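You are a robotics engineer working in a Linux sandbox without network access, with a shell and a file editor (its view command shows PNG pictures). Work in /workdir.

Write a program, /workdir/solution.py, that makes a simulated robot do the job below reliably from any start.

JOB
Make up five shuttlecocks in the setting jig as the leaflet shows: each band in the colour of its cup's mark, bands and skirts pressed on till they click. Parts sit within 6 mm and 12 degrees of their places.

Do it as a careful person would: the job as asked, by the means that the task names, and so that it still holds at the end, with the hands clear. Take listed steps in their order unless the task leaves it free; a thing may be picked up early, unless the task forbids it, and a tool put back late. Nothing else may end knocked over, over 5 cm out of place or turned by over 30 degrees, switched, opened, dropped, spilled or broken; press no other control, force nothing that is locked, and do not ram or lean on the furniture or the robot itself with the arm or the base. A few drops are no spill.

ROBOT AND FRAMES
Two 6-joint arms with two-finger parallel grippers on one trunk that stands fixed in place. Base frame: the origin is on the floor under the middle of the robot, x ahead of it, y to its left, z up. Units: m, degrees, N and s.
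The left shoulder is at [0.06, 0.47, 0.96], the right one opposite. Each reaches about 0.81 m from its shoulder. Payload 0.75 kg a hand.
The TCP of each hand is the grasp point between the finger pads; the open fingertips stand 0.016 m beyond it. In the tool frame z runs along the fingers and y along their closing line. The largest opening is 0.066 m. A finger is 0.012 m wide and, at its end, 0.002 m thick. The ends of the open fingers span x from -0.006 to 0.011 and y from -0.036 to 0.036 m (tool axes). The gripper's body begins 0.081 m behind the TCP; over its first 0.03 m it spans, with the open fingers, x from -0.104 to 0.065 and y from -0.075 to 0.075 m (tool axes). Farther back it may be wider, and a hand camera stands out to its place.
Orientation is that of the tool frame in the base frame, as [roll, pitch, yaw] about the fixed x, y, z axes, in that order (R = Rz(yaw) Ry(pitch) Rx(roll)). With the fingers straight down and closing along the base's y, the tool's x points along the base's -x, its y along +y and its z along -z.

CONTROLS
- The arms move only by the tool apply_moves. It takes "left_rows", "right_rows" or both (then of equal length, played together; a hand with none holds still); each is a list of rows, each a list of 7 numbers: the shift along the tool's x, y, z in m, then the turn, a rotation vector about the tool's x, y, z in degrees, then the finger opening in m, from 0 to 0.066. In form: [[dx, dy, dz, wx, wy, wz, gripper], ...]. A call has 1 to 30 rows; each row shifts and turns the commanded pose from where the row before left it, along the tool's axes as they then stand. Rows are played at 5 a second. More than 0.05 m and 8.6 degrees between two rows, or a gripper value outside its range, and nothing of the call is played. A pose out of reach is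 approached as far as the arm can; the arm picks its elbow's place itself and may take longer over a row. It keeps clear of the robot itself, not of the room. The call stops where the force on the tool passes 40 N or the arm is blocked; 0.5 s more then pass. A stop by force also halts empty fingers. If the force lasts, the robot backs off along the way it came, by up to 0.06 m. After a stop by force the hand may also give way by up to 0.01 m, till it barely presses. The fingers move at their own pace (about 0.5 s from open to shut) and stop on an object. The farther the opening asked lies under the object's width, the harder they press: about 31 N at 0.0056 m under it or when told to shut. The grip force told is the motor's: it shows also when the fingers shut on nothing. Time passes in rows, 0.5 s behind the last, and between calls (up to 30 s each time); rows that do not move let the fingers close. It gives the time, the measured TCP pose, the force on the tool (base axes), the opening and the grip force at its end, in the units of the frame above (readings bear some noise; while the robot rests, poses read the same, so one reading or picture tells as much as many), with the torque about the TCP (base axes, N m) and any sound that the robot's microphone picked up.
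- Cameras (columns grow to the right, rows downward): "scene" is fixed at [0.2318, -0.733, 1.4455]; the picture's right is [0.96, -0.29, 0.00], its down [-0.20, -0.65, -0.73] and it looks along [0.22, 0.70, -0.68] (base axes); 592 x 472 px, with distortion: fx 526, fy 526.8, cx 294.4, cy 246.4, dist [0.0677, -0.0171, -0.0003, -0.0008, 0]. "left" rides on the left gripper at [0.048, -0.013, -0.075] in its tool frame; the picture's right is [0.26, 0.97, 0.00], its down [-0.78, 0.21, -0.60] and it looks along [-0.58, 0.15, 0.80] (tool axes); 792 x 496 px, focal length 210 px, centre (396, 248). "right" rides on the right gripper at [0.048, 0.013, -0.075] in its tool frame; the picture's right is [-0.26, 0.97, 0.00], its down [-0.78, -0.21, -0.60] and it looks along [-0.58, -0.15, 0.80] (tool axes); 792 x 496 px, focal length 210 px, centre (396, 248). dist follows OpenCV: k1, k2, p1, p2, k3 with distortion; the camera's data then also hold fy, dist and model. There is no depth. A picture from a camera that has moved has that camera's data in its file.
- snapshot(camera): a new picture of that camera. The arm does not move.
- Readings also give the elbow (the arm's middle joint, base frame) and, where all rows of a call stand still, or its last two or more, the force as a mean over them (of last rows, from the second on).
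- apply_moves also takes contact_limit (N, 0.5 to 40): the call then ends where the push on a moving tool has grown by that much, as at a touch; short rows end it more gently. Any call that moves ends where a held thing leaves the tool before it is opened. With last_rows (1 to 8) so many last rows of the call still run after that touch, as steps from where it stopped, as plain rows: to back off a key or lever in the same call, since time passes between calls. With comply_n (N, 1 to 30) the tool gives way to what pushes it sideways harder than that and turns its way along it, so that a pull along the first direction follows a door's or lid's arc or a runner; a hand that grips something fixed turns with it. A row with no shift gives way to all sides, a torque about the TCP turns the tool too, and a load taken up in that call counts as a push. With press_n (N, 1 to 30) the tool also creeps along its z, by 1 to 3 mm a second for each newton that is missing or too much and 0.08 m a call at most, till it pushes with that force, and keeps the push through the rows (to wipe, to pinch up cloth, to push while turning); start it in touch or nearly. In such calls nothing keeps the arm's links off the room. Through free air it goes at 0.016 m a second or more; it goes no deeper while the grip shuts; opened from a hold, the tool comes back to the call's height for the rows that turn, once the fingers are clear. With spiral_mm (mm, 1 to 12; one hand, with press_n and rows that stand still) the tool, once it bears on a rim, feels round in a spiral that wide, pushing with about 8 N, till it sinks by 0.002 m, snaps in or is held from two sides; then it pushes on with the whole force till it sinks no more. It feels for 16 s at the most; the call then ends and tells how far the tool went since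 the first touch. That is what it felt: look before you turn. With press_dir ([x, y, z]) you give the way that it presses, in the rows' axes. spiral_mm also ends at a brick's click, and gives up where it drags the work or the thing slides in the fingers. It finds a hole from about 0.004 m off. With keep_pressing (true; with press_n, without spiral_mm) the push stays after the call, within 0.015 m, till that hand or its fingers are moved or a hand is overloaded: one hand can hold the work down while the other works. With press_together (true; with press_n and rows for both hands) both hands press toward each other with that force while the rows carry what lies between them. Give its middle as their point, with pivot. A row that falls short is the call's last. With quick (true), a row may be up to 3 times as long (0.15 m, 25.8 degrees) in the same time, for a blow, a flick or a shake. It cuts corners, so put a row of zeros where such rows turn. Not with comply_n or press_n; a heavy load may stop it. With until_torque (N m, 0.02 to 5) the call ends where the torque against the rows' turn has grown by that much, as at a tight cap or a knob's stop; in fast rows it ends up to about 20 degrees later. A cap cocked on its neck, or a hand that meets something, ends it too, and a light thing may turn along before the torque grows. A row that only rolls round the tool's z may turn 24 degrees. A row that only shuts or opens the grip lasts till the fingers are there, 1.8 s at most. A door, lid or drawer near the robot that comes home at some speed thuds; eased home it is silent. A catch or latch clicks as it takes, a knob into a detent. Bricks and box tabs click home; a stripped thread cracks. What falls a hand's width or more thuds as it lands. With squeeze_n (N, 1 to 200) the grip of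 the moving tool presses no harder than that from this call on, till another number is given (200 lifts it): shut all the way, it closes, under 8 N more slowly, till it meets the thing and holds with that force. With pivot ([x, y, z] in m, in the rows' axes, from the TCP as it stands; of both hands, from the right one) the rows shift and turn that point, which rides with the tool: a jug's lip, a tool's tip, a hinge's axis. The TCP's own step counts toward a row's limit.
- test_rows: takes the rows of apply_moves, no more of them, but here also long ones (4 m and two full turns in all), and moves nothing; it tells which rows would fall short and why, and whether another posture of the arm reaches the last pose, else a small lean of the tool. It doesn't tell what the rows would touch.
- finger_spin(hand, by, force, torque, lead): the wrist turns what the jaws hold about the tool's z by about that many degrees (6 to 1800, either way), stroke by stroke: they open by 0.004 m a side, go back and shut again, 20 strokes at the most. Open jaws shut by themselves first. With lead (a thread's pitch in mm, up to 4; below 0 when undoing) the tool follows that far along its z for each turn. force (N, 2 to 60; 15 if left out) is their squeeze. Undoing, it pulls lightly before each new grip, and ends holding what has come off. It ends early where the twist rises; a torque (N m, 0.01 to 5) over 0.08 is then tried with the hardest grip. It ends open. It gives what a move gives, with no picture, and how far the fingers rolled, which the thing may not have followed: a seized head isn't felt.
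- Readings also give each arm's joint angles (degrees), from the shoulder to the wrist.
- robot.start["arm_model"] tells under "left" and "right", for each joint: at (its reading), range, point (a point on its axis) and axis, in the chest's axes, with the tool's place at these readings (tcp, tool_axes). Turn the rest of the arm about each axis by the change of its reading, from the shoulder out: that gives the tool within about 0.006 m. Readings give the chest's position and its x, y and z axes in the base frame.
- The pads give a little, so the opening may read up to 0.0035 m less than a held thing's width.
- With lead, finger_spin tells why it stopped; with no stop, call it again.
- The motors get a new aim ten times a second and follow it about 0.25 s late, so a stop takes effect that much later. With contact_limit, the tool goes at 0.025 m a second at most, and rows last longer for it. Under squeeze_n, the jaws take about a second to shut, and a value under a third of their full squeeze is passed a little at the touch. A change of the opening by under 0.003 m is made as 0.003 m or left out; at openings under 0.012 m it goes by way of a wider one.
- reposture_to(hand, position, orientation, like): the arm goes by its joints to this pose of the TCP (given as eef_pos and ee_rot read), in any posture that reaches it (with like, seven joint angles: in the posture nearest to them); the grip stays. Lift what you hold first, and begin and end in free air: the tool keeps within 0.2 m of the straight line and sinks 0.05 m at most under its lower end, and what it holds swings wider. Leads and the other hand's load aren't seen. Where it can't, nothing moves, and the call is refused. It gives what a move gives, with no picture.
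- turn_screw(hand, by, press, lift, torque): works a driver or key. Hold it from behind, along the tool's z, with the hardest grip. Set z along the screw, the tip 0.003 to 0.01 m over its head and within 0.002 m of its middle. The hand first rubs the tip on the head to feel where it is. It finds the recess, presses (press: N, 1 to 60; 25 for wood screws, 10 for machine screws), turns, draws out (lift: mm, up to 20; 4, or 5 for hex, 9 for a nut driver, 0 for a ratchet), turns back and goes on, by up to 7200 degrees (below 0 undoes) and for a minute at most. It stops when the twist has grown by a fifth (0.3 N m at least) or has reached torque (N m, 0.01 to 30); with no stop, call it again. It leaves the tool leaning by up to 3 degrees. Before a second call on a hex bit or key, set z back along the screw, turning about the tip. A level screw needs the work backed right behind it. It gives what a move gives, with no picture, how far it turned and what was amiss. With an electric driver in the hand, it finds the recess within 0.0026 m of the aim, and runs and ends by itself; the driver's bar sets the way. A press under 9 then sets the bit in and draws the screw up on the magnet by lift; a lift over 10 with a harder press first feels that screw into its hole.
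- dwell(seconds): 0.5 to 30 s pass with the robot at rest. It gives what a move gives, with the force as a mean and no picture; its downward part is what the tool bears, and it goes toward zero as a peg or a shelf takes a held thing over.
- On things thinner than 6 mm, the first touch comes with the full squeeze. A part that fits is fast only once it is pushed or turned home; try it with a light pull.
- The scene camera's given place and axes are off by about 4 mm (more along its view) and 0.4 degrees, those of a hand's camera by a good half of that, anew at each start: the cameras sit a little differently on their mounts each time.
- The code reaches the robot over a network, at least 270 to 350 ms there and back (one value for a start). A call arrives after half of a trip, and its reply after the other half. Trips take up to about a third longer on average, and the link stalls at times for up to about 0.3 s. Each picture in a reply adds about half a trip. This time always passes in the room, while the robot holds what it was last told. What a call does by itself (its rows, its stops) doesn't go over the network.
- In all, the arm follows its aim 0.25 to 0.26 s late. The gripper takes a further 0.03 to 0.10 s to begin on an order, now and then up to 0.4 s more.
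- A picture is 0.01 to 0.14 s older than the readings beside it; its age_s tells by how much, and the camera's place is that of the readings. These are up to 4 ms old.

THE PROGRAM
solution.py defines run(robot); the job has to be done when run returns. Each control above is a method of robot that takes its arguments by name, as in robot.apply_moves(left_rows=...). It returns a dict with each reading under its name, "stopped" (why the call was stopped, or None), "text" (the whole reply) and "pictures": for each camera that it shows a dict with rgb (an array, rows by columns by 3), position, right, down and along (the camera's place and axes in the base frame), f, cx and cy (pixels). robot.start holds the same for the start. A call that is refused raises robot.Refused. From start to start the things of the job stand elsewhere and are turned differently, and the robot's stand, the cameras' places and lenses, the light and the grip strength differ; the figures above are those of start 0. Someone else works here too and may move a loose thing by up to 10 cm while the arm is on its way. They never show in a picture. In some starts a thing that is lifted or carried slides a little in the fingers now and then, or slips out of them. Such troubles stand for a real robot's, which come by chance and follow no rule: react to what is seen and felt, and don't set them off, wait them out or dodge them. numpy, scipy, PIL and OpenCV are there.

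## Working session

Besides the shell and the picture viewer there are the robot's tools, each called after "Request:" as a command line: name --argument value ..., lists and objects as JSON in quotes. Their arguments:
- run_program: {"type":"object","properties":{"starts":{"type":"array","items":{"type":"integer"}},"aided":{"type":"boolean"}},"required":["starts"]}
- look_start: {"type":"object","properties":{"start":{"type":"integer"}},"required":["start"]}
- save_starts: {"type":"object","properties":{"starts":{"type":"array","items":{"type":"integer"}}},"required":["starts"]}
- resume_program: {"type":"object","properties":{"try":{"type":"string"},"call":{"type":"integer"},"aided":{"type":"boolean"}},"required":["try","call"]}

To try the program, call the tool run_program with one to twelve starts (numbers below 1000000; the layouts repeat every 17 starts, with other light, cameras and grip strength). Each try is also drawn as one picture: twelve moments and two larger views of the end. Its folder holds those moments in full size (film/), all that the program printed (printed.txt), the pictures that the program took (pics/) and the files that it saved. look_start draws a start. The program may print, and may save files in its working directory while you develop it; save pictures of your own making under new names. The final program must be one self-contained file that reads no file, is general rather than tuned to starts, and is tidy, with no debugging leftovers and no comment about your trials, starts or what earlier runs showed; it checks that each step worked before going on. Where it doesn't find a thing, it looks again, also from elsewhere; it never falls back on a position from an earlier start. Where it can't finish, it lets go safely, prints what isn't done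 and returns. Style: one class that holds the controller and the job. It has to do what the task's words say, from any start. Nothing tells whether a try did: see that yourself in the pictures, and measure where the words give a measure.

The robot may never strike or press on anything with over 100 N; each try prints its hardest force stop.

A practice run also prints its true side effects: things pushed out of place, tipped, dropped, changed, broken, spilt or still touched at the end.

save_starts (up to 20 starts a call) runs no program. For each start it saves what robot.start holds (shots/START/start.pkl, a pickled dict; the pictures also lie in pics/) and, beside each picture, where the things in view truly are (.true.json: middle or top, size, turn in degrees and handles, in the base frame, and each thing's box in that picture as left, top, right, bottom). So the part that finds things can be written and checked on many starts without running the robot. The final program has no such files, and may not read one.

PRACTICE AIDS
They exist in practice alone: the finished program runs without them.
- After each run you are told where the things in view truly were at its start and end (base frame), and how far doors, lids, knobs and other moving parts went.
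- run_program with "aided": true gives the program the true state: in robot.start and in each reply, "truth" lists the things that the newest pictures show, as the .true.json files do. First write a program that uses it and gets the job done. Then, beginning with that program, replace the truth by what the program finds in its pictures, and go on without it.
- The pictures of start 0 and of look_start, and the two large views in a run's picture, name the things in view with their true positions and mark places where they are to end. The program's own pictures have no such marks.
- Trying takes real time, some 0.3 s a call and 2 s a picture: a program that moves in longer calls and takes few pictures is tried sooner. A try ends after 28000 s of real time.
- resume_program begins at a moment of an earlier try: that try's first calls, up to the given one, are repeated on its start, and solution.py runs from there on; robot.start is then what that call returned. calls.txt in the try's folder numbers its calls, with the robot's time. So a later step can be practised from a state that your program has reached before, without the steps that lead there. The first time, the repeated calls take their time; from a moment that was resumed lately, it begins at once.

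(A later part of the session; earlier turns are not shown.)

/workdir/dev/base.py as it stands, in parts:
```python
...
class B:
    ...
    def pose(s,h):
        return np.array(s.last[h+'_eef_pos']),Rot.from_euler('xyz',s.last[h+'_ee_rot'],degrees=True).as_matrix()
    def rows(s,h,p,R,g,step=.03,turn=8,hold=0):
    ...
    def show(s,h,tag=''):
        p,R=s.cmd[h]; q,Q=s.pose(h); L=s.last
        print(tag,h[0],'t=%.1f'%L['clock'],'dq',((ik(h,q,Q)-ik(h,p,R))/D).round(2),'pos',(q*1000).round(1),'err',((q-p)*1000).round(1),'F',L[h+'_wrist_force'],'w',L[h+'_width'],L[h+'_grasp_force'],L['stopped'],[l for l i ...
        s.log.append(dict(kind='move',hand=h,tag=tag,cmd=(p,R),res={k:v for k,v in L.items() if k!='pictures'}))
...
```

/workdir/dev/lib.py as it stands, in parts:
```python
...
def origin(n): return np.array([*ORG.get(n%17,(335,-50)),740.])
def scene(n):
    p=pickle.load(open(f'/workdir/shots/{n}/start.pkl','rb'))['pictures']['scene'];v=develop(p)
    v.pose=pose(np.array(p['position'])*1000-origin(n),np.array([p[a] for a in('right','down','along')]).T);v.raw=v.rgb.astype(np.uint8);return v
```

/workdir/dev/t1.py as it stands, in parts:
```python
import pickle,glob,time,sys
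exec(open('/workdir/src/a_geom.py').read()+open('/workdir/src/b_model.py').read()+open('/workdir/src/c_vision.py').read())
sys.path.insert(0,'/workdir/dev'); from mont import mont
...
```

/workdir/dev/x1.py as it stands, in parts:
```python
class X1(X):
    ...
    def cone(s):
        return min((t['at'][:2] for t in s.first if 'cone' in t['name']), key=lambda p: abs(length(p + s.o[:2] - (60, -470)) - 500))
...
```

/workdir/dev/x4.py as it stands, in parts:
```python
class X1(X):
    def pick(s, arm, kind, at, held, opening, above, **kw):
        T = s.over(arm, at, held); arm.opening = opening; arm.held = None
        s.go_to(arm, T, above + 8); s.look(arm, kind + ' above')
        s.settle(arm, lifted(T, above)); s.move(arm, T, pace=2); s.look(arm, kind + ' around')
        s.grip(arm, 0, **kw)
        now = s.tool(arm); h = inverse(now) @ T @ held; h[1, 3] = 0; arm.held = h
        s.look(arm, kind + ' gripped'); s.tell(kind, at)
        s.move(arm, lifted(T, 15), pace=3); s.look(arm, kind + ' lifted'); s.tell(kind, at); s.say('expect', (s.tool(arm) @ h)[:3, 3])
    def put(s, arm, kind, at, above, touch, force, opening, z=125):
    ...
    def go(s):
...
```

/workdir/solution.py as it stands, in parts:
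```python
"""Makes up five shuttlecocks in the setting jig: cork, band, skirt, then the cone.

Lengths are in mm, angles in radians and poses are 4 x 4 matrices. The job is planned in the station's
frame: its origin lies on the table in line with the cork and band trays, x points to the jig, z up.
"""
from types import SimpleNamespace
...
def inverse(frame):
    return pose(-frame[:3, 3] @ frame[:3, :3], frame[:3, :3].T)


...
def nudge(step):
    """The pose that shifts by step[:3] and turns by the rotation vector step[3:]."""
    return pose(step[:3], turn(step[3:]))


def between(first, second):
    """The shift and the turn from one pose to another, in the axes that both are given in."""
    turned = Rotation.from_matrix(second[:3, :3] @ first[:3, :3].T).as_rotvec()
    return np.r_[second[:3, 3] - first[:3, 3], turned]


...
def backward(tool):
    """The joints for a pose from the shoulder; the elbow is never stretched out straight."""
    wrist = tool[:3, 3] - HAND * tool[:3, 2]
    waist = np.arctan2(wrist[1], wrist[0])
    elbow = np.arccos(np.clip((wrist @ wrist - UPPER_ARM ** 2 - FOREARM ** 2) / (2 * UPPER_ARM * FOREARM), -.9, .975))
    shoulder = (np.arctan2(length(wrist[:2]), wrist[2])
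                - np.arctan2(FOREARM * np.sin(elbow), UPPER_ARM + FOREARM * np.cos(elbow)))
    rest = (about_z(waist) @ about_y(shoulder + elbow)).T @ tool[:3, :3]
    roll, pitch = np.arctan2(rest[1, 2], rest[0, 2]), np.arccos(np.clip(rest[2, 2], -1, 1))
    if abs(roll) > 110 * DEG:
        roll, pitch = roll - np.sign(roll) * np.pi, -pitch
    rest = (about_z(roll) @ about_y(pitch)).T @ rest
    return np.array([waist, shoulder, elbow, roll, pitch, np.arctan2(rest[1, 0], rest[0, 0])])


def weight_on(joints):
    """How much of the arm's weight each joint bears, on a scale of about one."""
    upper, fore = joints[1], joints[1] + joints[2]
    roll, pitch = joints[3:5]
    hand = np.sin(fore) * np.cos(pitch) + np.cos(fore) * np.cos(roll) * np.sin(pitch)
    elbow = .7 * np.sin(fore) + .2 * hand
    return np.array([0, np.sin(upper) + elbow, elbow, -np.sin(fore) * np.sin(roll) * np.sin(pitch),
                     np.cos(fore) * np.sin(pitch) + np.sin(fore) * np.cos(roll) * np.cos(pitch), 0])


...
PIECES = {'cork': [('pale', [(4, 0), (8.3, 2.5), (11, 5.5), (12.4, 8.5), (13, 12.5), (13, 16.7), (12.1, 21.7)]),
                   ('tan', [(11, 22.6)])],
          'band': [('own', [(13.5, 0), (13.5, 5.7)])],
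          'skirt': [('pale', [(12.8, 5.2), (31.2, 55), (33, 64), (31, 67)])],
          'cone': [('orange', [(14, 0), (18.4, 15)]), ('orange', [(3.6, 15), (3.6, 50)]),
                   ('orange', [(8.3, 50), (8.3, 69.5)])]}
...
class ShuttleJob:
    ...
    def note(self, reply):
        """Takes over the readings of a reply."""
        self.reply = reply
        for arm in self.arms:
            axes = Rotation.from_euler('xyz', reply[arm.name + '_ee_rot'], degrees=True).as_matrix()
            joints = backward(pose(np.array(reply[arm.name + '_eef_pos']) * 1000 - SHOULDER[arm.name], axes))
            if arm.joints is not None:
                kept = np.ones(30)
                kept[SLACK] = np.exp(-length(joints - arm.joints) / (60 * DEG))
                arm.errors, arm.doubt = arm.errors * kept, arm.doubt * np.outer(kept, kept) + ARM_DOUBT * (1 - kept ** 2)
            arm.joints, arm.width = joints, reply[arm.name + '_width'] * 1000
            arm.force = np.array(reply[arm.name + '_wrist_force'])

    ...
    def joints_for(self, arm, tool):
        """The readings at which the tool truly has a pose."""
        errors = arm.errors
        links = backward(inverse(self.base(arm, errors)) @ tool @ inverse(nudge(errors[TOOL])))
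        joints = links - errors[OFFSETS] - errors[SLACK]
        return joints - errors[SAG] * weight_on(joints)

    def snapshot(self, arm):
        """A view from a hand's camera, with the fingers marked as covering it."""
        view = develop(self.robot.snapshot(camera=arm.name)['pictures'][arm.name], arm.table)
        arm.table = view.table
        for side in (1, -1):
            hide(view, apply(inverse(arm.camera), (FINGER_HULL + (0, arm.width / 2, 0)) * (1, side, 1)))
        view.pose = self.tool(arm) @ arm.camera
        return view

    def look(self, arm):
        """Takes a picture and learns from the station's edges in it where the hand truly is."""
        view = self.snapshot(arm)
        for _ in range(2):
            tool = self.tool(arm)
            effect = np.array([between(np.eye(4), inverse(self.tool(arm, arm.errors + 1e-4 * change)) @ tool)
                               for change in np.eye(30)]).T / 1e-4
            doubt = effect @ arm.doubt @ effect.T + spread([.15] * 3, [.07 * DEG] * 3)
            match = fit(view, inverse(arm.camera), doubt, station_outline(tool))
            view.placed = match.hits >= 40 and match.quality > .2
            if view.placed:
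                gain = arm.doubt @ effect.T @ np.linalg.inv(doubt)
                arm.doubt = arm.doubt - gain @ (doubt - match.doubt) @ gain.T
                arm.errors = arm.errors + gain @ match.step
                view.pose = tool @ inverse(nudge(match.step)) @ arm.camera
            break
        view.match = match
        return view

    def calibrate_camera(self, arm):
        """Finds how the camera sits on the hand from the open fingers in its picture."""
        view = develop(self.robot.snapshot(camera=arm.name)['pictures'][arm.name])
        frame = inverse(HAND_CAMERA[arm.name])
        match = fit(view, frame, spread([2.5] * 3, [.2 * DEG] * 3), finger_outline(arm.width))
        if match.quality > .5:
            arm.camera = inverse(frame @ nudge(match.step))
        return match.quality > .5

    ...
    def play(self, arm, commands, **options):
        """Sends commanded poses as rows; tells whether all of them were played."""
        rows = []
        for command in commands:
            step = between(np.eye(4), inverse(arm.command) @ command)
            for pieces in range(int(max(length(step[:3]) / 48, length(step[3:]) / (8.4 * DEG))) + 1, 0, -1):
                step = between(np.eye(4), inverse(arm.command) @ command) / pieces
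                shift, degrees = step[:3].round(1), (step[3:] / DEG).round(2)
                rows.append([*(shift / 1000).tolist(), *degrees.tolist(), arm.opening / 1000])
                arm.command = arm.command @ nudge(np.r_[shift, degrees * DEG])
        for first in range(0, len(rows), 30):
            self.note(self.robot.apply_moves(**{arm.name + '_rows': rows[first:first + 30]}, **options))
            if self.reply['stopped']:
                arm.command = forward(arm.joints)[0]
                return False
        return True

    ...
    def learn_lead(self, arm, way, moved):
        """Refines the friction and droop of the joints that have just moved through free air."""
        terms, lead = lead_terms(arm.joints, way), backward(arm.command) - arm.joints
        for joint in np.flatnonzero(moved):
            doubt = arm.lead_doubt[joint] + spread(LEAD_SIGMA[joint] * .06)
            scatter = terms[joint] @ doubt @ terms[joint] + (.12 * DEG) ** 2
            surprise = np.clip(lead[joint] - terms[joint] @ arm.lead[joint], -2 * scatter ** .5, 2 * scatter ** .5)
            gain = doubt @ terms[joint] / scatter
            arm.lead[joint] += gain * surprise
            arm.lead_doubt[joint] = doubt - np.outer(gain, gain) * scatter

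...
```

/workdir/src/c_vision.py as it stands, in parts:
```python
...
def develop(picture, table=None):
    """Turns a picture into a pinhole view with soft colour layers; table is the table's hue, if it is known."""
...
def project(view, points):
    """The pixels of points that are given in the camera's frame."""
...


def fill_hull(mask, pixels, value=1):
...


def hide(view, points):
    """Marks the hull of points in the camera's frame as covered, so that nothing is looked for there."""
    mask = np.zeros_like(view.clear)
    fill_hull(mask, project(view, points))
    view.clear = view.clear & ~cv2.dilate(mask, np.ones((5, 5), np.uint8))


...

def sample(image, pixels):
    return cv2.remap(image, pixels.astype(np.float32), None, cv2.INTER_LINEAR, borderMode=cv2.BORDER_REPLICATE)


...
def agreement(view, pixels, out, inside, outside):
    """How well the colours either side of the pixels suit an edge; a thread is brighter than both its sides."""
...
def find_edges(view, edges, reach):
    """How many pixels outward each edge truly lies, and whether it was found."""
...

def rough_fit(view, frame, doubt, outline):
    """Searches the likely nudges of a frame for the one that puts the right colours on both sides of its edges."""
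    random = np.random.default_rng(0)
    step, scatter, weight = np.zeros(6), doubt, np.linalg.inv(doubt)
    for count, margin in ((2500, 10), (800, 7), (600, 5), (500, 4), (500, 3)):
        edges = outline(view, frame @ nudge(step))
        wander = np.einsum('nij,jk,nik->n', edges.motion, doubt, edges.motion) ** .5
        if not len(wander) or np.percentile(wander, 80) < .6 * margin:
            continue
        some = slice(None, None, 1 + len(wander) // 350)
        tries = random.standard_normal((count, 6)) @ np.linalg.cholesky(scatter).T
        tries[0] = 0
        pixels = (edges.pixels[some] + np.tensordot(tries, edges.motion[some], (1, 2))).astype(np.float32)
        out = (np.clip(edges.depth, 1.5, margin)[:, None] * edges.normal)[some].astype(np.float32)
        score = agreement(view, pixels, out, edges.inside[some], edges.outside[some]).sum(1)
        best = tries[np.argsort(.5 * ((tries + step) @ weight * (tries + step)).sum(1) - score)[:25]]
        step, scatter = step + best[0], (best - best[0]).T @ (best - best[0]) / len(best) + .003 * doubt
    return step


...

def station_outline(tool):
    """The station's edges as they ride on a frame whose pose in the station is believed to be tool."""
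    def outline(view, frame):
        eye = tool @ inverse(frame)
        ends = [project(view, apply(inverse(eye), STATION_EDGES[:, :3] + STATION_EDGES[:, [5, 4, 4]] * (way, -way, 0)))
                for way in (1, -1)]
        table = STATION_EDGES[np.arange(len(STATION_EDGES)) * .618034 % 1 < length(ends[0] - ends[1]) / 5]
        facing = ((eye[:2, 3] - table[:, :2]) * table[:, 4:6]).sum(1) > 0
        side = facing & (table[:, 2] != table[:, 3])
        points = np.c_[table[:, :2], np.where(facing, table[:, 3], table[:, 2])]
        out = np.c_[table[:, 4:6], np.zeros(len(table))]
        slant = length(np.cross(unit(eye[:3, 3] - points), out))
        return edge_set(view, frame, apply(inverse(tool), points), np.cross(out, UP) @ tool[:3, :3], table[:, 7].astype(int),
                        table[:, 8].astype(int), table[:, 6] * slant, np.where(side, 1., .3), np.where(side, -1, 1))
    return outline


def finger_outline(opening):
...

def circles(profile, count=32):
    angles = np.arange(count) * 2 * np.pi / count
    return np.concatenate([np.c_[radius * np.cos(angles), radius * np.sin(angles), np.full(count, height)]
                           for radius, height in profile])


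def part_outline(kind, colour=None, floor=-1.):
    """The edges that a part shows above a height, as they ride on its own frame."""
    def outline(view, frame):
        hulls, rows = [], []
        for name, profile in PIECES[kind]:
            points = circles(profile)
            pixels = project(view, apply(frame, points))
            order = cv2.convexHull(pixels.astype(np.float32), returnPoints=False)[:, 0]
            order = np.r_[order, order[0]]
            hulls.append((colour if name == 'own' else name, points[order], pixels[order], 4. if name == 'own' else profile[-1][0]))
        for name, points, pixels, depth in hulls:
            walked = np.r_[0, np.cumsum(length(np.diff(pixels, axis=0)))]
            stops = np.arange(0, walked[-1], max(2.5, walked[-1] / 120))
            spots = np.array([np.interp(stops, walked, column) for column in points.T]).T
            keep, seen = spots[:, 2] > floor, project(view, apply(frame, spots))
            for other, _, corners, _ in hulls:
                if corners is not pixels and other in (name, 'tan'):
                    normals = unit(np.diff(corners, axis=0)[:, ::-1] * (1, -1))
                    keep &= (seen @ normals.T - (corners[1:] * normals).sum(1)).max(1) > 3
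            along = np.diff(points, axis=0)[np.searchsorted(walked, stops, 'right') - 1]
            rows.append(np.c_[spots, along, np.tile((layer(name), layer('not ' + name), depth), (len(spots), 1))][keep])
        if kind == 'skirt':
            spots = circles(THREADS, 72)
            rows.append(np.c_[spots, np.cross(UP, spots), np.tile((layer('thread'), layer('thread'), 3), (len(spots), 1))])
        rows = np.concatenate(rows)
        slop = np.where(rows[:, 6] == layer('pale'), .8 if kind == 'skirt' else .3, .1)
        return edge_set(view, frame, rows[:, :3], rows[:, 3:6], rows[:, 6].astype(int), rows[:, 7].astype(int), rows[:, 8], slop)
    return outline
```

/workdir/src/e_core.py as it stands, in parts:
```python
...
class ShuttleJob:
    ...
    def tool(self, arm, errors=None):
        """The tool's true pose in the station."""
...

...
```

```bash
cd /workdir && mkdir -p old && cp -r src old/src1 && cp dev/lib.py dev/x_base.py old/ && cat > src/a_geom.py <<'E'
"""Makes up five shuttlecocks in the setting jig: cork, band, skirt, then the cone.

Lengths are in mm, angles in radians and poses are 4 x 4 matrices, or stacks of them. The job is planned in the
station's frame: its origin lies on the table in line with the cork and band trays, x points to the jig, z up.
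"""
import re
from types import SimpleNamespace

import cv2
import numpy as np
from numpy.linalg import inv as inverse
from scipy.spatial.transform import Rotation

DEG = np.pi / 180
UP = np.array([0., 0., 1.])


# ---------------------------------------------------------------- poses and kinematics

SHOULDER = {'left': np.array([60., 470., 960.]), 'right': np.array([60., -470., 960.])}
UPPER_ARM, FOREARM, HAND = 305.85, 300., 199.7
OPEN = 66.


def turn(vector):
    return cv2.Rodrigues(np.array(vector, float))[0]


def in_plane(first, second, angle):
    axes = np.tile(np.eye(3), (*np.shape(angle), 1, 1))
    axes[..., first, first] = axes[..., second, second] = np.cos(angle)
    axes[..., second, first], axes[..., first, second] = np.sin(angle), -np.sin(angle)
    return axes


def about_y(angle):
    return in_plane(2, 0, angle)


def about_z(angle):
    return in_plane(0, 1, angle)


def pose(place=(0, 0, 0), axes=np.eye(3)):
    result = np.zeros((*np.broadcast_shapes(np.shape(place)[:-1], axes.shape[:-2]), 4, 4))
    result[..., :3, :3], result[..., :3, 3], result[..., 3, 3] = axes, place, 1
    return result


def apply(frame, points):
    place = frame[..., None, :3, 3] if frame.ndim > 2 else frame[:3, 3]
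    return np.asarray(points, float) @ frame[..., :3, :3].swapaxes(-1, -2) + place


def lifted(frame, height):
    return pose(np.multiply.outer(height, UP)) @ frame


def tilt_of(frame):
    return np.arccos(np.clip(frame[2, 2], -1, 1))


def nudge(step):
    """The pose that shifts by step[:3] and turns by the rotation vector step[3:]."""
    return pose(step[:3], turn(step[3:]))


def between(first, second):
    """The shift and the turn from one pose to another, in the axes that both are given in."""
    turned = Rotation.from_matrix(second[:3, :3] @ first[:3, :3].T).as_rotvec()
    return np.r_[second[:3, 3] - first[:3, 3], turned]


def length(vectors):
    return np.linalg.norm(vectors, axis=-1)


def apart(first, second):
    """How far two poses lie from each other as seen from above."""
    return length(first[..., :2, 3] - second[..., :2, 3])


def unit(vectors):
    return vectors / np.maximum(length(vectors), 1e-9)[..., None]


def spread(*sigmas):
    return np.diag(np.square(np.hstack(sigmas), dtype=float))


def lattice(*values):
    """All combinations of the values, one to a row."""
    return np.stack(np.meshgrid(*values, indexing='ij'), -1).reshape(-1, len(values)).astype(float)


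def forward(joints):
    """The tool's pose from the shoulder."""
    waist, shoulder, elbow, roll, pitch, spin = np.moveaxis(joints, -1, 0)
    upper = about_z(waist) @ about_y(shoulder)
    fore = upper @ about_y(elbow)
    axes = fore @ about_z(roll) @ about_y(pitch) @ about_z(spin)
    return pose(UPPER_ARM * upper[..., 2] + FOREARM * fore[..., 2] + HAND * axes[..., 2], axes)


def backward(tool):
    """The joints for a pose from the shoulder; the elbow is never stretched out straight."""
    x, y, z = np.moveaxis(tool[..., :3, 3] - HAND * tool[..., :3, 2], -1, 0)
    elbow = np.arccos(np.clip((x * x + y * y + z * z - UPPER_ARM ** 2 - FOREARM ** 2) / (2 * UPPER_ARM * FOREARM), -.9, .975))
    shoulder = np.arctan2(np.hypot(x, y), z) - np.arctan2(FOREARM * np.sin(elbow), UPPER_ARM + FOREARM * np.cos(elbow))
    waist = np.arctan2(y, x)
    rest = about_y(-shoulder - elbow) @ about_z(-waist) @ tool[..., :3, :3]
    roll, pitch = np.arctan2(rest[..., 1, 2], rest[..., 0, 2]), np.arccos(np.clip(rest[..., 2, 2], -1, 1))
    rest = about_y(-pitch) @ about_z(-roll) @ rest
    return np.stack([waist, shoulder, elbow, roll, pitch, np.arctan2(rest[..., 1, 0], rest[..., 0, 0])], -1)


def weight_on(joints):
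    """How much of the arm's weight each joint bears, on a scale of about one."""
    _, upper, elbow, roll, pitch, _ = np.moveaxis(joints, -1, 0)
    sine, cosine = np.sin(upper + elbow), np.cos(upper + elbow)
    fore = .7 * sine + .2 * (sine * np.cos(pitch) + cosine * np.cos(roll) * np.sin(pitch))
    return np.stack([0 * fore, np.sin(upper) + fore, fore, -sine * np.sin(roll) * np.sin(pitch),
                     cosine * np.sin(pitch) + sine * np.cos(roll) * np.cos(pitch), 0 * fore], -1)
E
cat > src/b_model.py <<'E'


# ---------------------------------------------------------------- what the station, the parts and the hand are like

def circles(profile, count=32):
    """Points round the z axis at each (radius, height) of a profile."""
    angles = np.arange(count) * 2 * np.pi / count
    radius, height = np.array(profile, float).T[..., None]
    return np.stack([radius * np.cos(angles), radius * np.sin(angles), height + 0 * angles], -1).reshape(-1, 3)


def walk(corners, stride):
    """Points along a line through the corners, at most a stride apart."""
    return np.concatenate([np.linspace(start, end, int(length(np.subtract(end, start)) / stride) + 2)[:-1]
                           for start, end in zip(corners, corners[1:])] + [corners[-1:]])


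def revolved(*profile):
    """Points all over a round thing."""
    return circles(walk(profile, 2), int(3 * max(profile)[0]))


def loft(stride, *sections):
    """Points all over a block that runs through rectangles, each given as (z, x from, x to, y from, y to)."""
    points, levels = [], walk(sections, 1.3 * stride)
    for number, (z, *sides) in enumerate(levels):
        xs, ys = (np.linspace(low, high, int((high - low) / stride) + 2) for low, high in (sides[:2], sides[2:]))
        ends = number in (0, len(levels) - 1)
        points += [lattice(xs, ys, z)] if ends else [lattice(xs, sides[2:], z), lattice(sides[:2], ys, z)]
    return np.concatenate(points)


TABLE_HEIGHT = 740.
CUPS = [(130, y) for y in (188, 104, 20, -64, -148)]
CUP = revolved((0, 8), (13.3, 8), (13.3, 22.8), (17.5, 22.8))
COLOURS = ('red', 'green', 'blue')
# Plates: middle, half size, height of the top and of the edge that faces a camera, colour, colour around.
PLATES = [((130, 20), (39.9, 199.9), 6.1, 4.6, 'pale', 'table'), ((0, 120), (24, 125), 4, .3, 'tray', 'table'),
          ((0, -170), (24, 125), 4, .3, 'tray', 'table'), ((110, 350), (114, 66), 4, .3, 'tray', 'table')]
MARKS = [((x + side, y), (6.9, 19.9), 6.9, 6.9, 'mark', 'pale') for x, y in CUPS for side in (29, -29)]
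LEAFLET = np.array([(0, -210, 0), (0, 210, 0), (148, 210, 257), (148, -210, 257), (200, 210, 0), (200, -210, 0)], float)

# The parts are round, and profiles give (radius, height) from a part's foot up. pieces are its convex pieces with
# their colours, seats its places on the tray, holder the shape of such a place. Its foot is at seated there and at
# fitted in the jig; from entry above that it has to be in line.
KINDS = {
    'cork': SimpleNamespace(
        pieces=[('pale', [(4, 0), (8.3, 2.5), (11, 5.5), (12.4, 8.5), (13, 12.5), (13, 16.7), (12.1, 21.7)]),
                ('tan', [(11, 22.6)])],
        shape=revolved((0, 0), (4, 0), (11, 5.5), (13, 12), (13, 17), (12, 22.6), (0, 22.6)), height=22.6,
        seats=[(0, y) for y in (216, 168, 120, 72, 24)], holder=revolved((0, 6), (12, 6), (12, 10), (14.5, 10)),
        seated=6., fitted=8., entry=10., clicks=False),
    'band': SimpleNamespace(
        pieces=[('own', [(13.5, 0), (13.5, 5.7)])],
        shape=revolved((13, 0), (13, 5.7)), height=5.7,
        seats=[(0, y) for y in (-74, -122, -170, -218, -266)], holder=revolved((0, 19), (10, 19), (10, 16), (13, 16)),
        seated=16., fitted=25., entry=6., clicks=True),
    'skirt': SimpleNamespace(
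        pieces=[('pale', [(12.8, 5.2), (31.2, 55), (33, 64), (31, 67)])],
        shape=revolved((0, 0), (5.5, 0), (5.5, 5.2), (12.8, 5.2), (33, 64), (31, 67)), height=67.,
        seats=[(65, 308), (155, 308), (20, 392), (110, 392), (200, 392)], holder=revolved((0, 7), (8, 7), (8, 12), (15, 12)),
        seated=7., fitted=25.6, entry=5.2, clicks=True),
    'cone': SimpleNamespace(
        pieces=[('orange', [(14, 0), (18.4, 15)]), ('orange', [(3.6, 15), (3.6, 50)]), ('orange', [(8.3, 50), (8.3, 69.5)])],
        shape=revolved((0, 0), (14, 0), (18.4, 15), (3.6, 15), (3.6, 50), (8.3, 50), (8.3, 69.5), (0, 69.5)), height=69.5,
        seats=[], holder=None, seated=0., fitted=42., entry=6., clicks=False)}
THREADS = [(14.5, 18), (18.25, 30.2)]
# The leaflet's order: the first shuttlecock on its own, then the other four, one kind of part after the other.
STEPS = [(kind, 0) for kind in KINDS] + [(kind, cup) for kind in KINDS for cup in range(1, len(CUPS))]

# Colours as log(G / R) and log(B / G), counted from the table's, and how far they may stray.
HUES = {'table': (0, 0, .2), 'tray': (0, .5, .35), 'pale': (-.29, .24, .22), 'red': (-1.6, .25, .9),
        'green': (.7, -.4, .65), 'blue': (.45, .9, .6), 'orange': (-1.1, -.8, .8), 'tan': (-.55, -.05, .3)}
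LAYERS = [*HUES, 'mark', 'dark', 'thread']

HAND_CAMERA = {'left': pose((47.6, -12.25, -74.87), about_z(-14.83 * DEG) @ about_y(-36.63 * DEG) @ about_z(90 * DEG)),
               'right': pose((47.58, 11.98, -74.36), about_z(14.84 * DEG) @ about_y(-36.63 * DEG) @ about_z(90 * DEG))}
# The finger on the tool's +y side, counted from its pad: its crisp edges, and the corners of a hull round it.
FINGER_EDGES = [((-2.9, .27, 12.65), (-23.03, 5.79, -43.85), 24), ((5.1, .03, 16.11), (.55, -.03, 16.02), 4),
                ((15.74, 17.85, -21.53), (8.83, 3.84, 11.83), 16)]
FINGER_HULL = np.array([(-2, 0, 16), (8, 0, 16), (8, 2.1, 16), (-2, 2.1, 16), (-26, 6.4, -51), (29, 6, -51),
                        (17, 20, -25), (-15, 27, -40), (19, 27, -38)], float)
FINGER = loft(6, (16, -2, 8, 0, 2), (-40, -22, 26, 5, 27), (-74, -27, 29, 6, 27))
BODY = np.concatenate([loft(10, (-74, -41, 27, -77, 77), (-110, -41, 27, -77, 77)),
                       loft(10, (-70, 27, 66, -25, 25), (-111, 27, 66, -25, 25)),
                       loft(10, (-90, -116, -41, -23, 23), (-140, -116, -41, -23, 23)),
                       loft(16, (-110, -35, 35, -35, 35), (-230, -35, 35, -35, 35))])


def hand_shape(opening):
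    finger = FINGER + (0, opening / 2, 0)
    return np.concatenate([finger, finger * (1, -1, 1), BODY])


def layer(name):
    """The index of a colour layer of a picture; 'not red' stands for all that isn't red."""
    return LAYERS.index(name[4:]) + len(LAYERS) if name.startswith('not ') else LAYERS.index(name)


def station_edges():
    """Points along the plates' edges: x, y, both heights, outward direction, depth of the plate, both layers."""
    rows = []
    for middle, half, top, facing, inside, outside in PLATES + MARKS:
        for out in np.array([(1, 0), (-1, 0), (0, 1), (0, -1)]):
            along = abs(out[::-1])
            count = int(along @ half)
            for part in (np.arange(count) + 1) / (count + 1) * 2 - 1:
                rows.append([*(middle + (out + part * along) * half), top, facing, *out, abs(out) @ half,
                             layer(inside), layer(outside)])
    return np.array(rows)


STATION_EDGES = station_edges()
E
python - <<'E'
s=open('/workdir/src/c_vision.py').read()
a=s.index('def rough_fit'); b=s.index('def station_outline')
s=s[:a]+'''def margins(edges, most=2.5):
    return np.clip(edges.depth, 1.5, most)[:, None] * edges.normal


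def rough_fit(sights, doubt, outline):
    """Searches the likely nudges of a frame for the one that puts the right colours on both sides of its edges."""
    random = np.random.default_rng(0)
    step, scatter, weight = np.zeros(6), doubt, inverse(doubt)
    for count, margin in ((2500, 10), (800, 7), (600, 5), (500, 4), (500, 3)):
        sets = [outline(view, frame @ nudge(step)) for view, frame in sights]
        motion = np.concatenate([edges.motion for edges in sets])
        if not len(motion) or np.percentile(np.einsum('nij,jk,nik->n', motion, doubt, motion), 80) ** .5 < .6 * margin:
            continue
        some = slice(None, None, 1 + len(motion) // 350)
        tries = random.standard_normal((count, 6)) @ np.linalg.cholesky(scatter).T
        tries[0] = 0
        score = -.5 * ((tries + step) @ weight * (tries + step)).sum(1)
        for (view, _), edges in zip(sights, sets):
            pixels = edges.pixels[some] + np.tensordot(tries, edges.motion[some], (1, 2))
            score += agreement(view, pixels, margins(edges, margin)[some], edges.inside[some], edges.outside[some]).sum(1)
        best = tries[np.argsort(-score)[:25]]
        step, scatter = step + best[0], (best - best[0]).T @ (best - best[0]) / len(best) + .003 * doubt
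    return step


def fit(sights, doubt, outline):
    """Finds the nudge that lays an outline onto pictures, and the doubt that is left about it.

    Each sight is a view together with the pose that the outline's frame is believed to have in its camera.
    """
    step, weight = rough_fit(sights, doubt, outline), inverse(doubt)
    for reach in (5, 3, 2, 2):
        table = []
        for view, frame in sights:
            edges = outline(view, frame @ nudge(step))
            if len(edges.pixels) >= 5:
                offset, found = find_edges(view, edges, reach)
                rows = np.c_[np.einsum('ni,nij->nj', edges.normal, edges.motion), offset] / edges.sigma[:, None]
                table.append(np.c_[rows, found, visible(view, edges.pixels) * (edges.depth > 3)])
        if not table:
            return SimpleNamespace(step=np.zeros(6), doubt=doubt, hits=0, quality=0.)
        table, change = np.concatenate(table), np.zeros(6)
        rows, (offset, found, shown) = table[:, :6], table[:, 6:].T
        for width in (reach, reach, 1.5, 1., .8, .8):
            trust = found / (1 + ((offset - rows @ change) / width) ** 2)
            known = rows.T @ (rows * trust[:, None]) + weight
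            change = np.linalg.solve(known, rows.T @ (trust * offset) - weight @ step)
        step = step + change
    hits = found @ (abs(offset - rows @ change) < 1.5)
    return SimpleNamespace(step=step, doubt=inverse(known), hits=int(hits), quality=hits / max(shown.sum(), 1))


def likeness(views, outline, places):
    """For poses that lie close together: how much of the outline is borne out, and how many of its points show."""
    borne, shown = np.zeros((2, len(places)))
    for view in views:
        frames = inverse(view.pose) @ places
        edges = outline(view, frames[len(frames) // 2])
        pixels = project(view, apply(frames, edges.points))
        borne += agreement(view, pixels, margins(edges), edges.inside, edges.outside).sum(1)
        shown += (visible(view, pixels + margins(edges)) & visible(view, pixels - margins(edges))).sum(1)
    return borne / (shown + 10), shown


'''+s[b:]
a=s.index('def circles'); b=s.index('def part_outline')
s=s[:a]+s[b:]
s=s.replace("for name, profile in PIECES[kind]:","for name, profile in KINDS[kind].pieces:")
a=s.index('def hide'); b=s.index('def sample')
s=s[:a]+'''def covered(view, clouds):
    """A view in which nothing is looked for within the hulls of these sets of points."""
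    mask = np.zeros_like(view.clear)
    for points in clouds:
        points = apply(inverse(view.pose), points)
        if points[:, 2].max() > 5:
            fill_hull(mask, project(view, points[points[:, 2] > 5]))
    return SimpleNamespace(**{**vars(view), 'clear': view.clear & ~cv2.dilate(mask, np.ones((5, 5), np.uint8))})


def cells(view, pixels):
    return tuple(np.clip(pixels[..., 1 - axis] + .5, 0, view.clear.shape[axis] - 1).astype(int) for axis in (0, 1))


def visible(view, pixels):
    return view.clear[cells(view, pixels)]


def share(view, pixels, layers):
    """How far the pixels belong to the given layers; zero outside the picture and where it is covered."""
    row, column = cells(view, pixels)
    return abs((layers >= len(LAYERS)) - view.layers[layers % len(LAYERS), row, column]) * view.clear[row, column]


def pixels_of(view, points):
    """The pixels of points that are given in the station's frame."""
    return project(view, apply(inverse(view.pose), points))


'''+s[b:]
s=s.replace('''        if kind == 'skirt':
            spots = circles(THREADS, 72)''','''        if kind == 'skirt' and frame[2, 3] < view.focal[0]:
            spots = circles(THREADS, 72)''')
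open('/workdir/src/c_vision.py','w').write(s)
E
```

```text
(no output)
```

```bash
cd /workdir && cat > src/d_plan.py <<'E'


# ---------------------------------------------------------------- heights, grasps and postures

CELL = 2
GROUND = lattice(np.arange(-160, 700, CELL), np.arange(-720, 720, CELL), 0).reshape(-1, 1440 // CELL, 3)
# The arms work within these joint angles, well away from their stops and from a straight elbow or wrist.
LOWEST, HIGHEST = np.array([(-130, -20, 27, -100, 22, -160), (130, 77, 138, 100, 118, 160)]) * DEG
SPINS = pose(axes=about_z(np.arange(0, 360, 12) * DEG))
RELAY_PRICE = 4.


def under(points):
    """The cells of a height map that lie under points."""
    return tuple(np.clip((points[..., axis] - GROUND[0, 0, axis]) / CELL + .5, 0, GROUND.shape[axis] - 1).astype(int)
                 for axis in (0, 1))


def heaped(heights, clouds):
    heights = heights.copy()
    for points in clouds:
        np.maximum.at(heights, under(points), points[:, 2])
    return heights


def widened(image, by):
    return cv2.dilate(image, cv2.getStructuringElement(cv2.MORPH_ELLIPSE, (2 * (by // CELL) + 1,) * 2))


def gap(heights, points):
    return (points[..., 2] - heights[under(points)]).min(-1)


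def station_heights():
    heights = np.zeros(GROUND.shape[:2], np.float32)
    for middle, half, top, *_ in PLATES:
        heights[(abs(GROUND[..., :2] - middle) <= half).all(-1)] = top
    return heaped(heights, [CUP + (*cup, 0) for cup in CUPS]
                  + [kind.holder + (*seat, 0) for kind in KINDS.values() for seat in kind.seats])


def seats_for(kind):
    """The poses at which the trays hold a kind of part; a skirt also stands on a cork's seat."""
    return [pose((*seat, KINDS[owner].seated)) for owner in ([kind, 'cork'] if kind == 'skirt' else [kind])
            for seat in KINDS[owner].seats]


def body(part):
    return apply(part.pose, KINDS[part.kind].shape)


def middle(part):
    return apply(part.pose, KINDS[part.kind].height / 2 * UP)


def resting(heights, kind, spots, axes):
    """The poses of a part that is turned this way and let down with its middle over each spot."""
    places = pose(np.c_[spots, np.zeros(len(spots))], axes) @ pose(-KINDS[kind].height / 2 * UP)
    return lifted(places, -gap(heights, apply(places, KINDS[kind].shape[::7])))


def grasp(kind, degrees):
    """A way to hold a part across its axis, with the tool leaning from that axis; held is its pose in the tool."""
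    tilt, shift = degrees * DEG, 0
    if kind == 'cork':
        height, depth, width, opening, shift = (20.5, 13, 24, 38, 3) if abs(degrees) < 35 else (14, 10, 25, 44, 0)
    elif kind == 'band':
        height, depth, width, opening, shift = 3.4 + 2.2 * abs(np.sin(tilt)), 13, 26.5, 38, 4
    elif kind == 'skirt':
        height, depth, width, opening = (65, 6, 61, OPEN) if abs(degrees) < 110 else (10, 10, 29, 50)
    else:
        height, depth, width, opening = (62, 11, 16, 40) if abs(degrees) < 110 else (11, 10, 35, 52)
    held = pose((2.8 + shift * np.sin(tilt), 0, depth)) @ inverse(pose(height * UP, about_y(np.pi - tilt)))
    return SimpleNamespace(held=held, height=height, width=width, opening=opening, hand=hand_shape(opening),
                           price=min((degrees / 30) ** 2, 1.5), fits=abs(degrees) < (50 if kind == 'cone' else 35))


TILTS = (8, 15, 21, 27, 33, 40, 48, 56, 70, 85, 100, 120, 135, 150)
GRASPS = {kind: [grasp(kind, degrees) for degrees in (0, *TILTS, *np.negative(TILTS)) if kind != 'band' or abs(degrees) < 45]
          for kind in KINDS}


def strain(joints):
    """How awkward postures are; infinite where an arm isn't to go."""
    room = np.minimum(joints - LOWEST, HIGHEST - joints).min(-1)
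    price = (joints[..., 3] / (50 * DEG)) ** 2 + (joints[..., 5] / (90 * DEG)) ** 2 + .4 * np.exp(-abs(room) / (4 * DEG))
    return np.where(room > 0, price, np.inf)
E
cat > src/e_core.py <<'E'


# ---------------------------------------------------------------- the controller and the job

# What lies between an arm's readings and its true pose: joint offsets, sag, slack, a nudge of its base, one of its tool.
OFFSETS, SAG, SLACK, BASE, TOOL = (slice(first, first + 6) for first in range(0, 30, 6))
ARM_DOUBT = spread(np.array([1.5, 1, 1, 3.5, 2.5, 2, 0, .4, .5, .3, .4, 0, .05, .08, .08, .2, .25, .1]) * DEG,
                   [12, 12, 6, .4 * DEG, .4 * DEG, DEG, 1, 1, 1, .2 * DEG, .2 * DEG, 0])
# How far a joint's command has to lead it, by: nothing, the weight on it, the way it moves, that way times the weight.
LEAD = np.array([(0, 0, .15, 0), (0, -.82, .33, .36), (0, -.75, .48, 0),
                 (0, -.3, .13, 0), (0, -.1, .22, 0), (0, 0, .17, 0)]) * DEG
LEAD_SIGMA = np.array([(.03, 0, .05, 0), (.2, .2, .15, .15), (.2, .25, .15, .15),
                       (.08, .2, .06, 0), (.08, .15, .08, .05), (.05, 0, .08, 0)]) * DEG
STILL = np.array([.03, .03, .04, .1, .07, .3]) * DEG
STIFFNESS = np.array([40, 265, 220, 120, 120, 50]) * 1000.
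SHOULDER_STOP = 81 * DEG


def lead_terms(joints, way):
    weight = weight_on(joints)
    return np.stack([np.ones_like(weight), weight, way, way * abs(weight)], -1)


class ShuttleJob:
    def __init__(self, robot):
        self.robot = robot
        self.arms = [SimpleNamespace(name=name, errors=np.zeros(30), doubt=ARM_DOUBT, camera=HAND_CAMERA[name], table=None,
                                     joints=None, opening=OPEN, load=None, parked=False, lead=LEAD.copy(),
                                     lead_doubt=np.array([spread(row) for row in LEAD_SIGMA])) for name in SHOULDER]
        self.station = pose((0, 0, TABLE_HEIGHT))
        self.ground = station_heights()
        self.leaflet = None
        self.marks = []
        self.parts = []
        self.clicked = False
        self.note(robot.start)

    # ------------------------------------------------------------ where the hands truly are

    def note(self, reply):
        """Takes over the readings of a reply."""
        self.clicked |= bool(re.search(r'heard:.*(snap|click)', reply['text']))
        for arm in self.arms:
            axes = Rotation.from_euler('xyz', reply[arm.name + '_ee_rot'], degrees=True).as_matrix()
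            joints = backward(pose(np.array(reply[arm.name + '_eef_pos']) * 1000 - SHOULDER[arm.name], axes))
            if arm.joints is not None:
                kept = np.ones(30)
                kept[SLACK] = np.exp(-length(joints - arm.joints) / (60 * DEG))
                arm.errors, arm.doubt = arm.errors * kept, arm.doubt * np.outer(kept, kept) + ARM_DOUBT * (1 - kept ** 2)
            arm.joints, arm.width = joints, reply[arm.name + '_width'] * 1000
        return reply

    def base(self, arm, errors):
        return inverse(self.station) @ pose(SHOULDER[arm.name]) @ nudge(errors[BASE])

    def tool(self, arm, joints=None, errors=None):
        """The tool's true pose in the station, by default for the present readings."""
        joints, errors = arm.joints if joints is None else joints, arm.errors if errors is None else errors
        links = joints + errors[OFFSETS] + errors[SLACK] + errors[SAG] * weight_on(joints)
        return self.base(arm, errors) @ forward(links) @ nudge(errors[TOOL])

    def joints_for(self, arm, tool):
        """The readings at which the tool truly has a pose."""
        errors = arm.errors
        links = backward(inverse(self.base(arm, errors)) @ tool @ inverse(nudge(errors[TOOL])))
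        joints = links - errors[OFFSETS] - errors[SLACK]
        return joints - errors[SAG] * weight_on(joints)

    def snapshot(self, arm):
        """A view from a hand's camera, with the fingers marked as covering it."""
        view = develop(self.robot.snapshot(camera=arm.name)['pictures'][arm.name], arm.table)
        tool, finger = self.tool(arm), FINGER_HULL + (0, arm.width / 2, 0)
        arm.table, view.pose = view.table, tool @ arm.camera
        return covered(view, [apply(tool, finger * (1, side, 1)) for side in (1, -1)])

    def scene(self):
        picture = self.robot.snapshot(camera='scene')['pictures']['scene']
        view = develop(picture)
        axes = np.transpose([picture[axis] for axis in ('right', 'down', 'along')])
        view.pose = inverse(self.station) @ pose(np.array(picture['position']) * 1000, axes)
        return view

    def look(self, arm):
        """Takes a picture and learns from the station's edges in it where the hand truly is."""
        view, tool = self.snapshot(arm), self.tool(arm)
        effect = np.array([between(np.eye(4), inverse(self.tool(arm, errors=arm.errors + 1e-4 * change)) @ tool)
                           for change in np.eye(30)]).T / 1e-4
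        doubt = effect @ arm.doubt @ effect.T + spread([.15] * 3, [.07 * DEG] * 3)
        if arm.load:
            arm.load.pose = tool @ arm.held
        bare = covered(view, [body(part)[::5] for part in self.parts])
        view.match = match = fit([(bare, inverse(arm.camera))], doubt, station_outline(tool))
        view.placed = match.hits >= 40 and match.quality > .2
        if view.placed:
            gain = arm.doubt @ effect.T @ inverse(doubt)
            arm.doubt = arm.doubt - gain @ (doubt - match.doubt) @ gain.T
            arm.errors = arm.errors + gain @ match.step
            view.pose = self.tool(arm) @ arm.camera
        return view

    def calibrate_camera(self, arm):
        """Finds how the camera sits on the hand from the open fingers in its picture."""
        view = develop(self.robot.snapshot(camera=arm.name)['pictures'][arm.name])
        frame = inverse(HAND_CAMERA[arm.name])
        match = fit([(view, frame)], spread([2.5] * 3, [.2 * DEG] * 3), finger_outline(arm.width))
        if match.quality > .5:
            arm.camera = inverse(frame @ nudge(match.step))
        return match.quality > .5

    # ------------------------------------------------------------ moving

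    def reposture(self, arm, command):
        """Goes to a commanded pose through free air; afterwards the arm's command is known for certain."""
        self.note(self.robot.reposture_to(
            hand=arm.name, position=((command[:3, 3] + SHOULDER[arm.name]) / 1000).tolist(),
            orientation=Rotation.from_matrix(command[:3, :3]).as_euler('xyz', degrees=True).tolist()))
        arm.command = command

    def play(self, arm, commands, **options):
        """Sends commanded poses as rows; tells whether all of them were played."""
        rows = []
        for command in commands:
            step = between(np.eye(4), inverse(arm.command) @ command)
            for pieces in range(int(max(length(step[:3]) / 48, length(step[3:]) / (8.4 * DEG))) + 1, 0, -1):
                step = between(np.eye(4), inverse(arm.command) @ command) / pieces
                shift, degrees = step[:3].round(1), (step[3:] / DEG).round(2)
                rows.append([*(shift / 1000).tolist(), *degrees.tolist(), arm.opening / 1000])
                arm.command = arm.command @ nudge(np.r_[shift, degrees * DEG])
        for first in range(0, len(rows), 30):
            reply = self.note(self.robot.apply_moves(**{arm.name + '_rows': rows[first:first + 30]}, **options))
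            if reply['stopped'] or 'approached as far' in reply['text']:
                arm.command = forward(arm.joints)
                return False
        return True

    def aim_for(self, arm, joints, way):
        """The commanded joints that bring the true ones to a place as they move this way."""
        return joints + (lead_terms(joints, way) * arm.lead).sum(-1)

    def learn_lead(self, arm, way, moved):
        """Refines the friction and droop of the joints that have just moved through free air."""
        terms, lead = lead_terms(arm.joints, way), backward(arm.command) - arm.joints
        for joint in np.flatnonzero(moved):
            doubt = arm.lead_doubt[joint] + spread(LEAD_SIGMA[joint] * .06)
            scatter = terms[joint] @ doubt @ terms[joint] + (.12 * DEG) ** 2
            surprise = np.clip(lead[joint] - terms[joint] @ arm.lead[joint], -2 * scatter ** .5, 2 * scatter ** .5)
            gain = doubt @ terms[joint] / scatter
            arm.lead[joint] += gain * surprise
            arm.lead_doubt[joint] = doubt - np.outer(gain, gain) * scatter

    def ramp(self, arm, aim, stride):
        """Commands that lead evenly from the present one to these commanded joints."""
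        count = int(length(between(arm.command, forward(aim))[:3]) / stride) + 1
        return list(forward(np.linspace(backward(arm.command), aim, count + 1)[1:]))

    def line(self, arm, start, goal):
        """The joints along a straight line between two true poses."""
        steps = np.linspace(0, 1, 12)[:, None] * between(start, goal)
        return self.joints_for(arm, pose(start[:3, 3] + steps[:, :3], Rotation.from_rotvec(steps[:, 3:]).as_matrix() @ start[:3, :3]))

    def follow(self, arm, legs, pace):
        """Moves through free air along lines of joints, slowly near their ends and by pace mm a row between."""
        path, ways = [], []
        for leg in legs:
            strides = np.maximum(length(np.diff(forward(leg)[:, :3, 3], axis=0)), 220 * abs(np.diff(leg, axis=0)).max(1))
            walked, stops = np.r_[0, np.cumsum(strides + 1e-6)], [0]
            first, last = 1 if leg is legs[0] else 6, .5 if leg is legs[-1] else 5
            while stops[-1] < walked[-1]:
                stops.append(stops[-1] + min(pace, first + stops[-1], last + (walked[-1] - stops[-1]) / 2))
            path += list(np.transpose([np.interp(stops[1:], walked, joint) for joint in leg.T]))
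            change = leg[-1] - leg[0]
            ways += [np.sign(change) * (abs(change) > STILL)] * (len(stops) - 1)
        commands = list(forward(self.aim_for(arm, np.array(path), np.array(ways))))
        wind_up = self.ramp(arm, self.aim_for(arm, arm.joints, ways[0] * (0, .7, .6, 0, .3, 0)), 2.5)
        done = self.play(arm, wind_up + commands + commands[-1:])
        if done:
            self.learn_lead(arm, ways[-1], abs(change) > .5 * DEG)
        return done

    def move(self, arm, goal, pace=4.):
        return self.follow(arm, [self.line(arm, self.tool(arm), goal)], pace)

    def travel(self, arm, goal):
        """Rises as far as it takes to clear all things, swings across by the joints and comes straight down."""
        for other in self.arms:
            if other is not arm and not other.parked:
                self.park(other)
        arm.parked = False
        start, heights, shape = self.tool(arm), widened(self.heights(arm.load), 14), hand_shape(max(arm.width, arm.opening))
        if arm.load:
            shape = np.r_[shape, apply(arm.held, KINDS[arm.load.kind].shape[::3])]
        for level in range(0, 450, 8):
            high = [lifted(end, max(level - end[2, 3], 0)) for end in (start, goal)]
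            across = np.linspace(*self.joints_for(arm, np.array(high)), 40)
            if gap(heights, apply(self.tool(arm, across), shape)).min() > 12:
                break
        rise = [self.line(arm, start, high[0])] if level > start[2, 3] else []
        fall = [self.line(arm, high[1], goal)] if level > goal[2, 3] else []
        return self.follow(arm, rise + [across] + fall, 30)

    def push_step(self, arm, goal, push=0.):
        """A small step toward a true pose, with so many newtons downward on top of it."""
        joints = self.joints_for(arm, goal)
        way = np.sign(joints - arm.joints) * (abs(joints - arm.joints) > 2 * STILL)
        lever = (forward(joints + 1e-4 * np.eye(6)) - forward(joints))[:, 2, 3] / 1e-4
        aim = self.aim_for(arm, joints, way) - push * lever / STIFFNESS
        aim[1] = min(aim[1], SHOULDER_STOP)
        commands = self.ramp(arm, aim, 1.5)
        return self.play(arm, commands + 2 * commands[-1:])

    def descend(self, arm, goal, gate, within):
        """Comes down to gate mm above a pose in small steps, each of which also works off the sideways error."""
        for _ in range(7):
            tool = self.tool(arm)
            above = tool[2, 3] - goal[2, 3]
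            if above < gate + 1 and apart(tool, goal) < within:
                break
            if not self.push_step(arm, lifted(goal, np.clip(above - .3, gate - 1, max(gate, above - 2.5)))):
                return False
        return True

    def grip(self, arm, opening):
        arm.opening = min(opening, OPEN)
        return self.play(arm, [arm.command] * 2)

    def lookout(self, arm, bearing, reach, height, tilt):
        """A pose from the shoulder, facing inward by a bearing, in which the hand's camera overlooks the table."""
        heading = about_z(-np.sign(SHOULDER[arm.name][1]) * bearing)
        return pose(heading @ (reach, 0, TABLE_HEIGHT + height - SHOULDER[arm.name][2]), heading @ about_y(np.pi - tilt))

    def park(self, arm):
        """Takes an arm out of the other one's way, high and clear of the work."""
        command = self.lookout(arm, 12 * DEG, 330, 230, 10 * DEG)
        others = [other for other in self.arms if not other.parked]
        for other in others:
            other.parked = True
        self.travel(arm, self.tool(arm, backward(command)))
        self.reposture(arm, command)
        for other in others:
            other.parked = False
        arm.parked = True
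E
cat > src/g_route.py <<'E'

    # ------------------------------------------------------------ choosing the part, the arm and the grasp

    def heights(self, *without):
        """The height map of the station and all parts but the given ones."""
        return heaped(self.ground, [body(part) for part in self.parts if not any(part is other for other in without)])

    def prices(self, kind, place, maps):
        """What it costs each arm to hold a part at a pose with each grasp, and the tool's best pose for that."""
        grasps = GRASPS[kind]
        tools = place @ SPINS @ inverse([grasp.held for grasp in grasps])[:, None]
        price = np.array([strain(self.joints_for(arm, tools))
                          + .1 * strain(self.joints_for(arm, lifted(tools, 70)) + (0, 0, 12 * DEG, 0, 0, 0) * np.ones(6))
                          for arm in self.arms])
        slant = abs(tools[..., 2, 1])
        price += np.where((slant < .35) & (tools[..., 2, 2] < -.5), (slant / .2) ** 2, np.inf)
        for number, grasp in enumerate(grasps):
            possible = np.isfinite(price[:, number]).any(0)
            points = apply(tools[number, possible], grasp.hand)
            below, wary = under(points), np.clip((6 - grasp.hand[:, 2]) / 30, 0, 1)
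            for (margin, heights), penalty in zip(maps, (np.inf, 3, 1)):
                tight = (points[..., 2] - margin * wary - heights[below]).min(1) < -1.5
                price[:, number, possible] += np.where(tight, penalty, 0)
            price[:, number] += grasp.price
        return price.min(2), tools[np.arange(len(grasps)), price.argmin(2)]

    def margin_maps(self, *without):
        heights = self.heights(*without)
        return [(margin, widened(heights, margin)) for margin in (2, 6, 12)]

    def free_places(self, kind, lying):
        """Where a part may be put down for a while: upright, and on request also on its side."""
        spots = np.r_[lattice(57, np.arange(-400, 260, 25)), lattice((140, 220), (-240, -310, -380))]
        spots = spots[widened(self.heights(), 28)[under(spots)] == 0]
        places = seats_for(kind) if kind in ('cork', 'skirt') else list(pose(np.c_[spots, 0 * spots[:, 0]]))
        for heading in np.arange(0, 360, 45) * DEG if lying else []:
            places += [place for place in resting(0 * self.ground, kind, spots[::3], about_z(heading) @ about_y(90 * DEG))
                       if gap(self.ground, apply(place, KINDS[kind].shape)) > -1]
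        others = widened(heaped(self.ground * 0 - 9, [body(part) for part in self.parts]), 6)
        return [place for place in places if gap(others, apply(place, KINDS[kind].shape)) > 0]

    def route(self, parts, cup=None):
        """The first leg of the cheapest way to bring one of the parts into a cup or, with no cup, out of the way.

        The way may lead over free places, at which the part changes hands or is taken with another grasp.
        """
        kind = parts[0].kind
        picks = [self.prices(kind, part.pose, self.margin_maps(part)) for part in parts]
        maps = self.margin_maps(*[part for part in self.parts if cup is not None and part.cup == cup])
        goal = pose((*CUPS[cup or 0], KINDS[kind].fitted))
        loose = heaped(self.ground * 0, [body(part) for part in self.parts if part.cup is None])
        usable = cup is not None and gap(widened(loose, 4), apply(goal, KINDS[kind].shape)) > 0
        for effort, enough in enumerate((1.5 * RELAY_PRICE, np.inf, np.inf)):
            places = [goal] + (self.free_places(kind, effort > 1) if effort else [])
            puts = [self.prices(kind, place, maps) for place in places]
            price = np.array([put[0] for put in puts])
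            price[0] += [0 if grasp.fits and usable else np.inf for grasp in GRASPS[kind]]
            ahead = np.array([0] + [0 if cup is None and apart(place, parts[0].pose) > 90 else np.inf for place in places[1:]])
            for _ in range(4):
                holding = (price + ahead[:, None, None]).min(0)
                ahead = np.minimum(ahead, (price + holding).min((1, 2)) + RELAY_PRICE)
            total = np.array([pick[0] + price + ahead[:, None, None] - part.pose[1, 3] / 400 for part, pick in zip(parts, picks)])
            total[[tilt_of(part.pose) > 20 * DEG for part in parts], 0] = np.inf
            if total.min() < enough:
                which, stop, side, hold = np.unravel_index(total.argmin(), total.shape)
                grasp = GRASPS[kind][hold]
                return SimpleNamespace(part=parts[which], arm=self.arms[side], grasp=grasp, tool=picks[which][1][side, hold],
                                       place=puts[stop][1][side, hold] @ grasp.held, cup=None if stop else cup, price=total.min())
        return None
E
cat > dev/p1.py <<'E'
from lib import *
class Fake:
    def __init__(s,n): s.start=pickle.load(open(f'/workdir/shots/{n}/start.pkl','rb'))
def cones(n):
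    T={}
    for f in glob.glob(f'/workdir/shots/{n}/pics/*.true.json'):
        for t in json.load(open(f))['things']:
            if 'cone' in t['name']: T[tuple(t['centre'])]=np.array(t['centre'])*1000-origin(n)
    return list(T.values())
def world(n,o=None):
    j=ShuttleJob(Fake(n)); j.station=pose(origin(n) if o is None else (*o,740))
    for k in KINDS:
        for i,s in enumerate(KINDS[k].seats): j.parts.append(SimpleNamespace(kind=k,colour=['blue','green','green','blue','red'][i] if k=='band' else None,pose=pose((*s,KINDS[k].seated)),cup=None))
    for c in cones(n): j.parts.append(SimpleNamespace(kind='cone',colour=None,pose=pose((*c[:2],0)),cup=None))
    j.marks=['green','blue','red','blue','green']; return j
def play(j):
    out=[];legs=0
    for kind,cup in STEPS:
        for _ in range(5):
            leg=j.route([p for p in j.parts if p.kind==kind and p.cup is None and p.colour in(None,j.marks[cup])],cup)
            if not leg: out.append('FAIL %s%d'%(kind,cup));break
            q1=j.joints_for(leg.arm,leg.tool)/DEG;q2=j.joints_for(leg.arm,leg.place@inverse(leg.grasp.held))/DEG;H=inverse(leg.grasp.held);legs+=1
            out.append('%s%s%s:%d(%d,%d)%.0f'%(leg.arm.name[0].upper(),kind[:3],'~' if leg.cup is None else cup,round(np.arctan2(H[0,2],-H[2,2])/DEG),q1[5],q2[5],leg.price))
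            leg.part.pose,leg.part.cup=leg.place,leg.cup
            if leg.cup is not None:break
    return legs,out
if __name__=='__main__':
    for n in map(int,sys.argv[1:]):
        t=time.time();legs,out=play(world(n));print(n,legs,'%.0fs'%(time.time()-t),' '.join(out))
E
cd dev && python p1.py 0 1 3 6 7 9 13 14 15
```

```text
Traceback (most recent call last):
  File "/workdir/dev/p1.py", line 1, in <module>
    from lib import *
  File "/workdir/dev/lib.py", line 2, in <module>
    for f in sorted(glob.glob('/workdir/src/[a-y]_*.py')): exec(compile(open(f).read(),f,'exec'))
                                                                ~~~~~~~^^^^^^^^^^^^^^^^^^^^^^^^^
  File "/workdir/src/g_route.py", line 4
    def heights(self, *without):
IndentationError: unexpected indent
```

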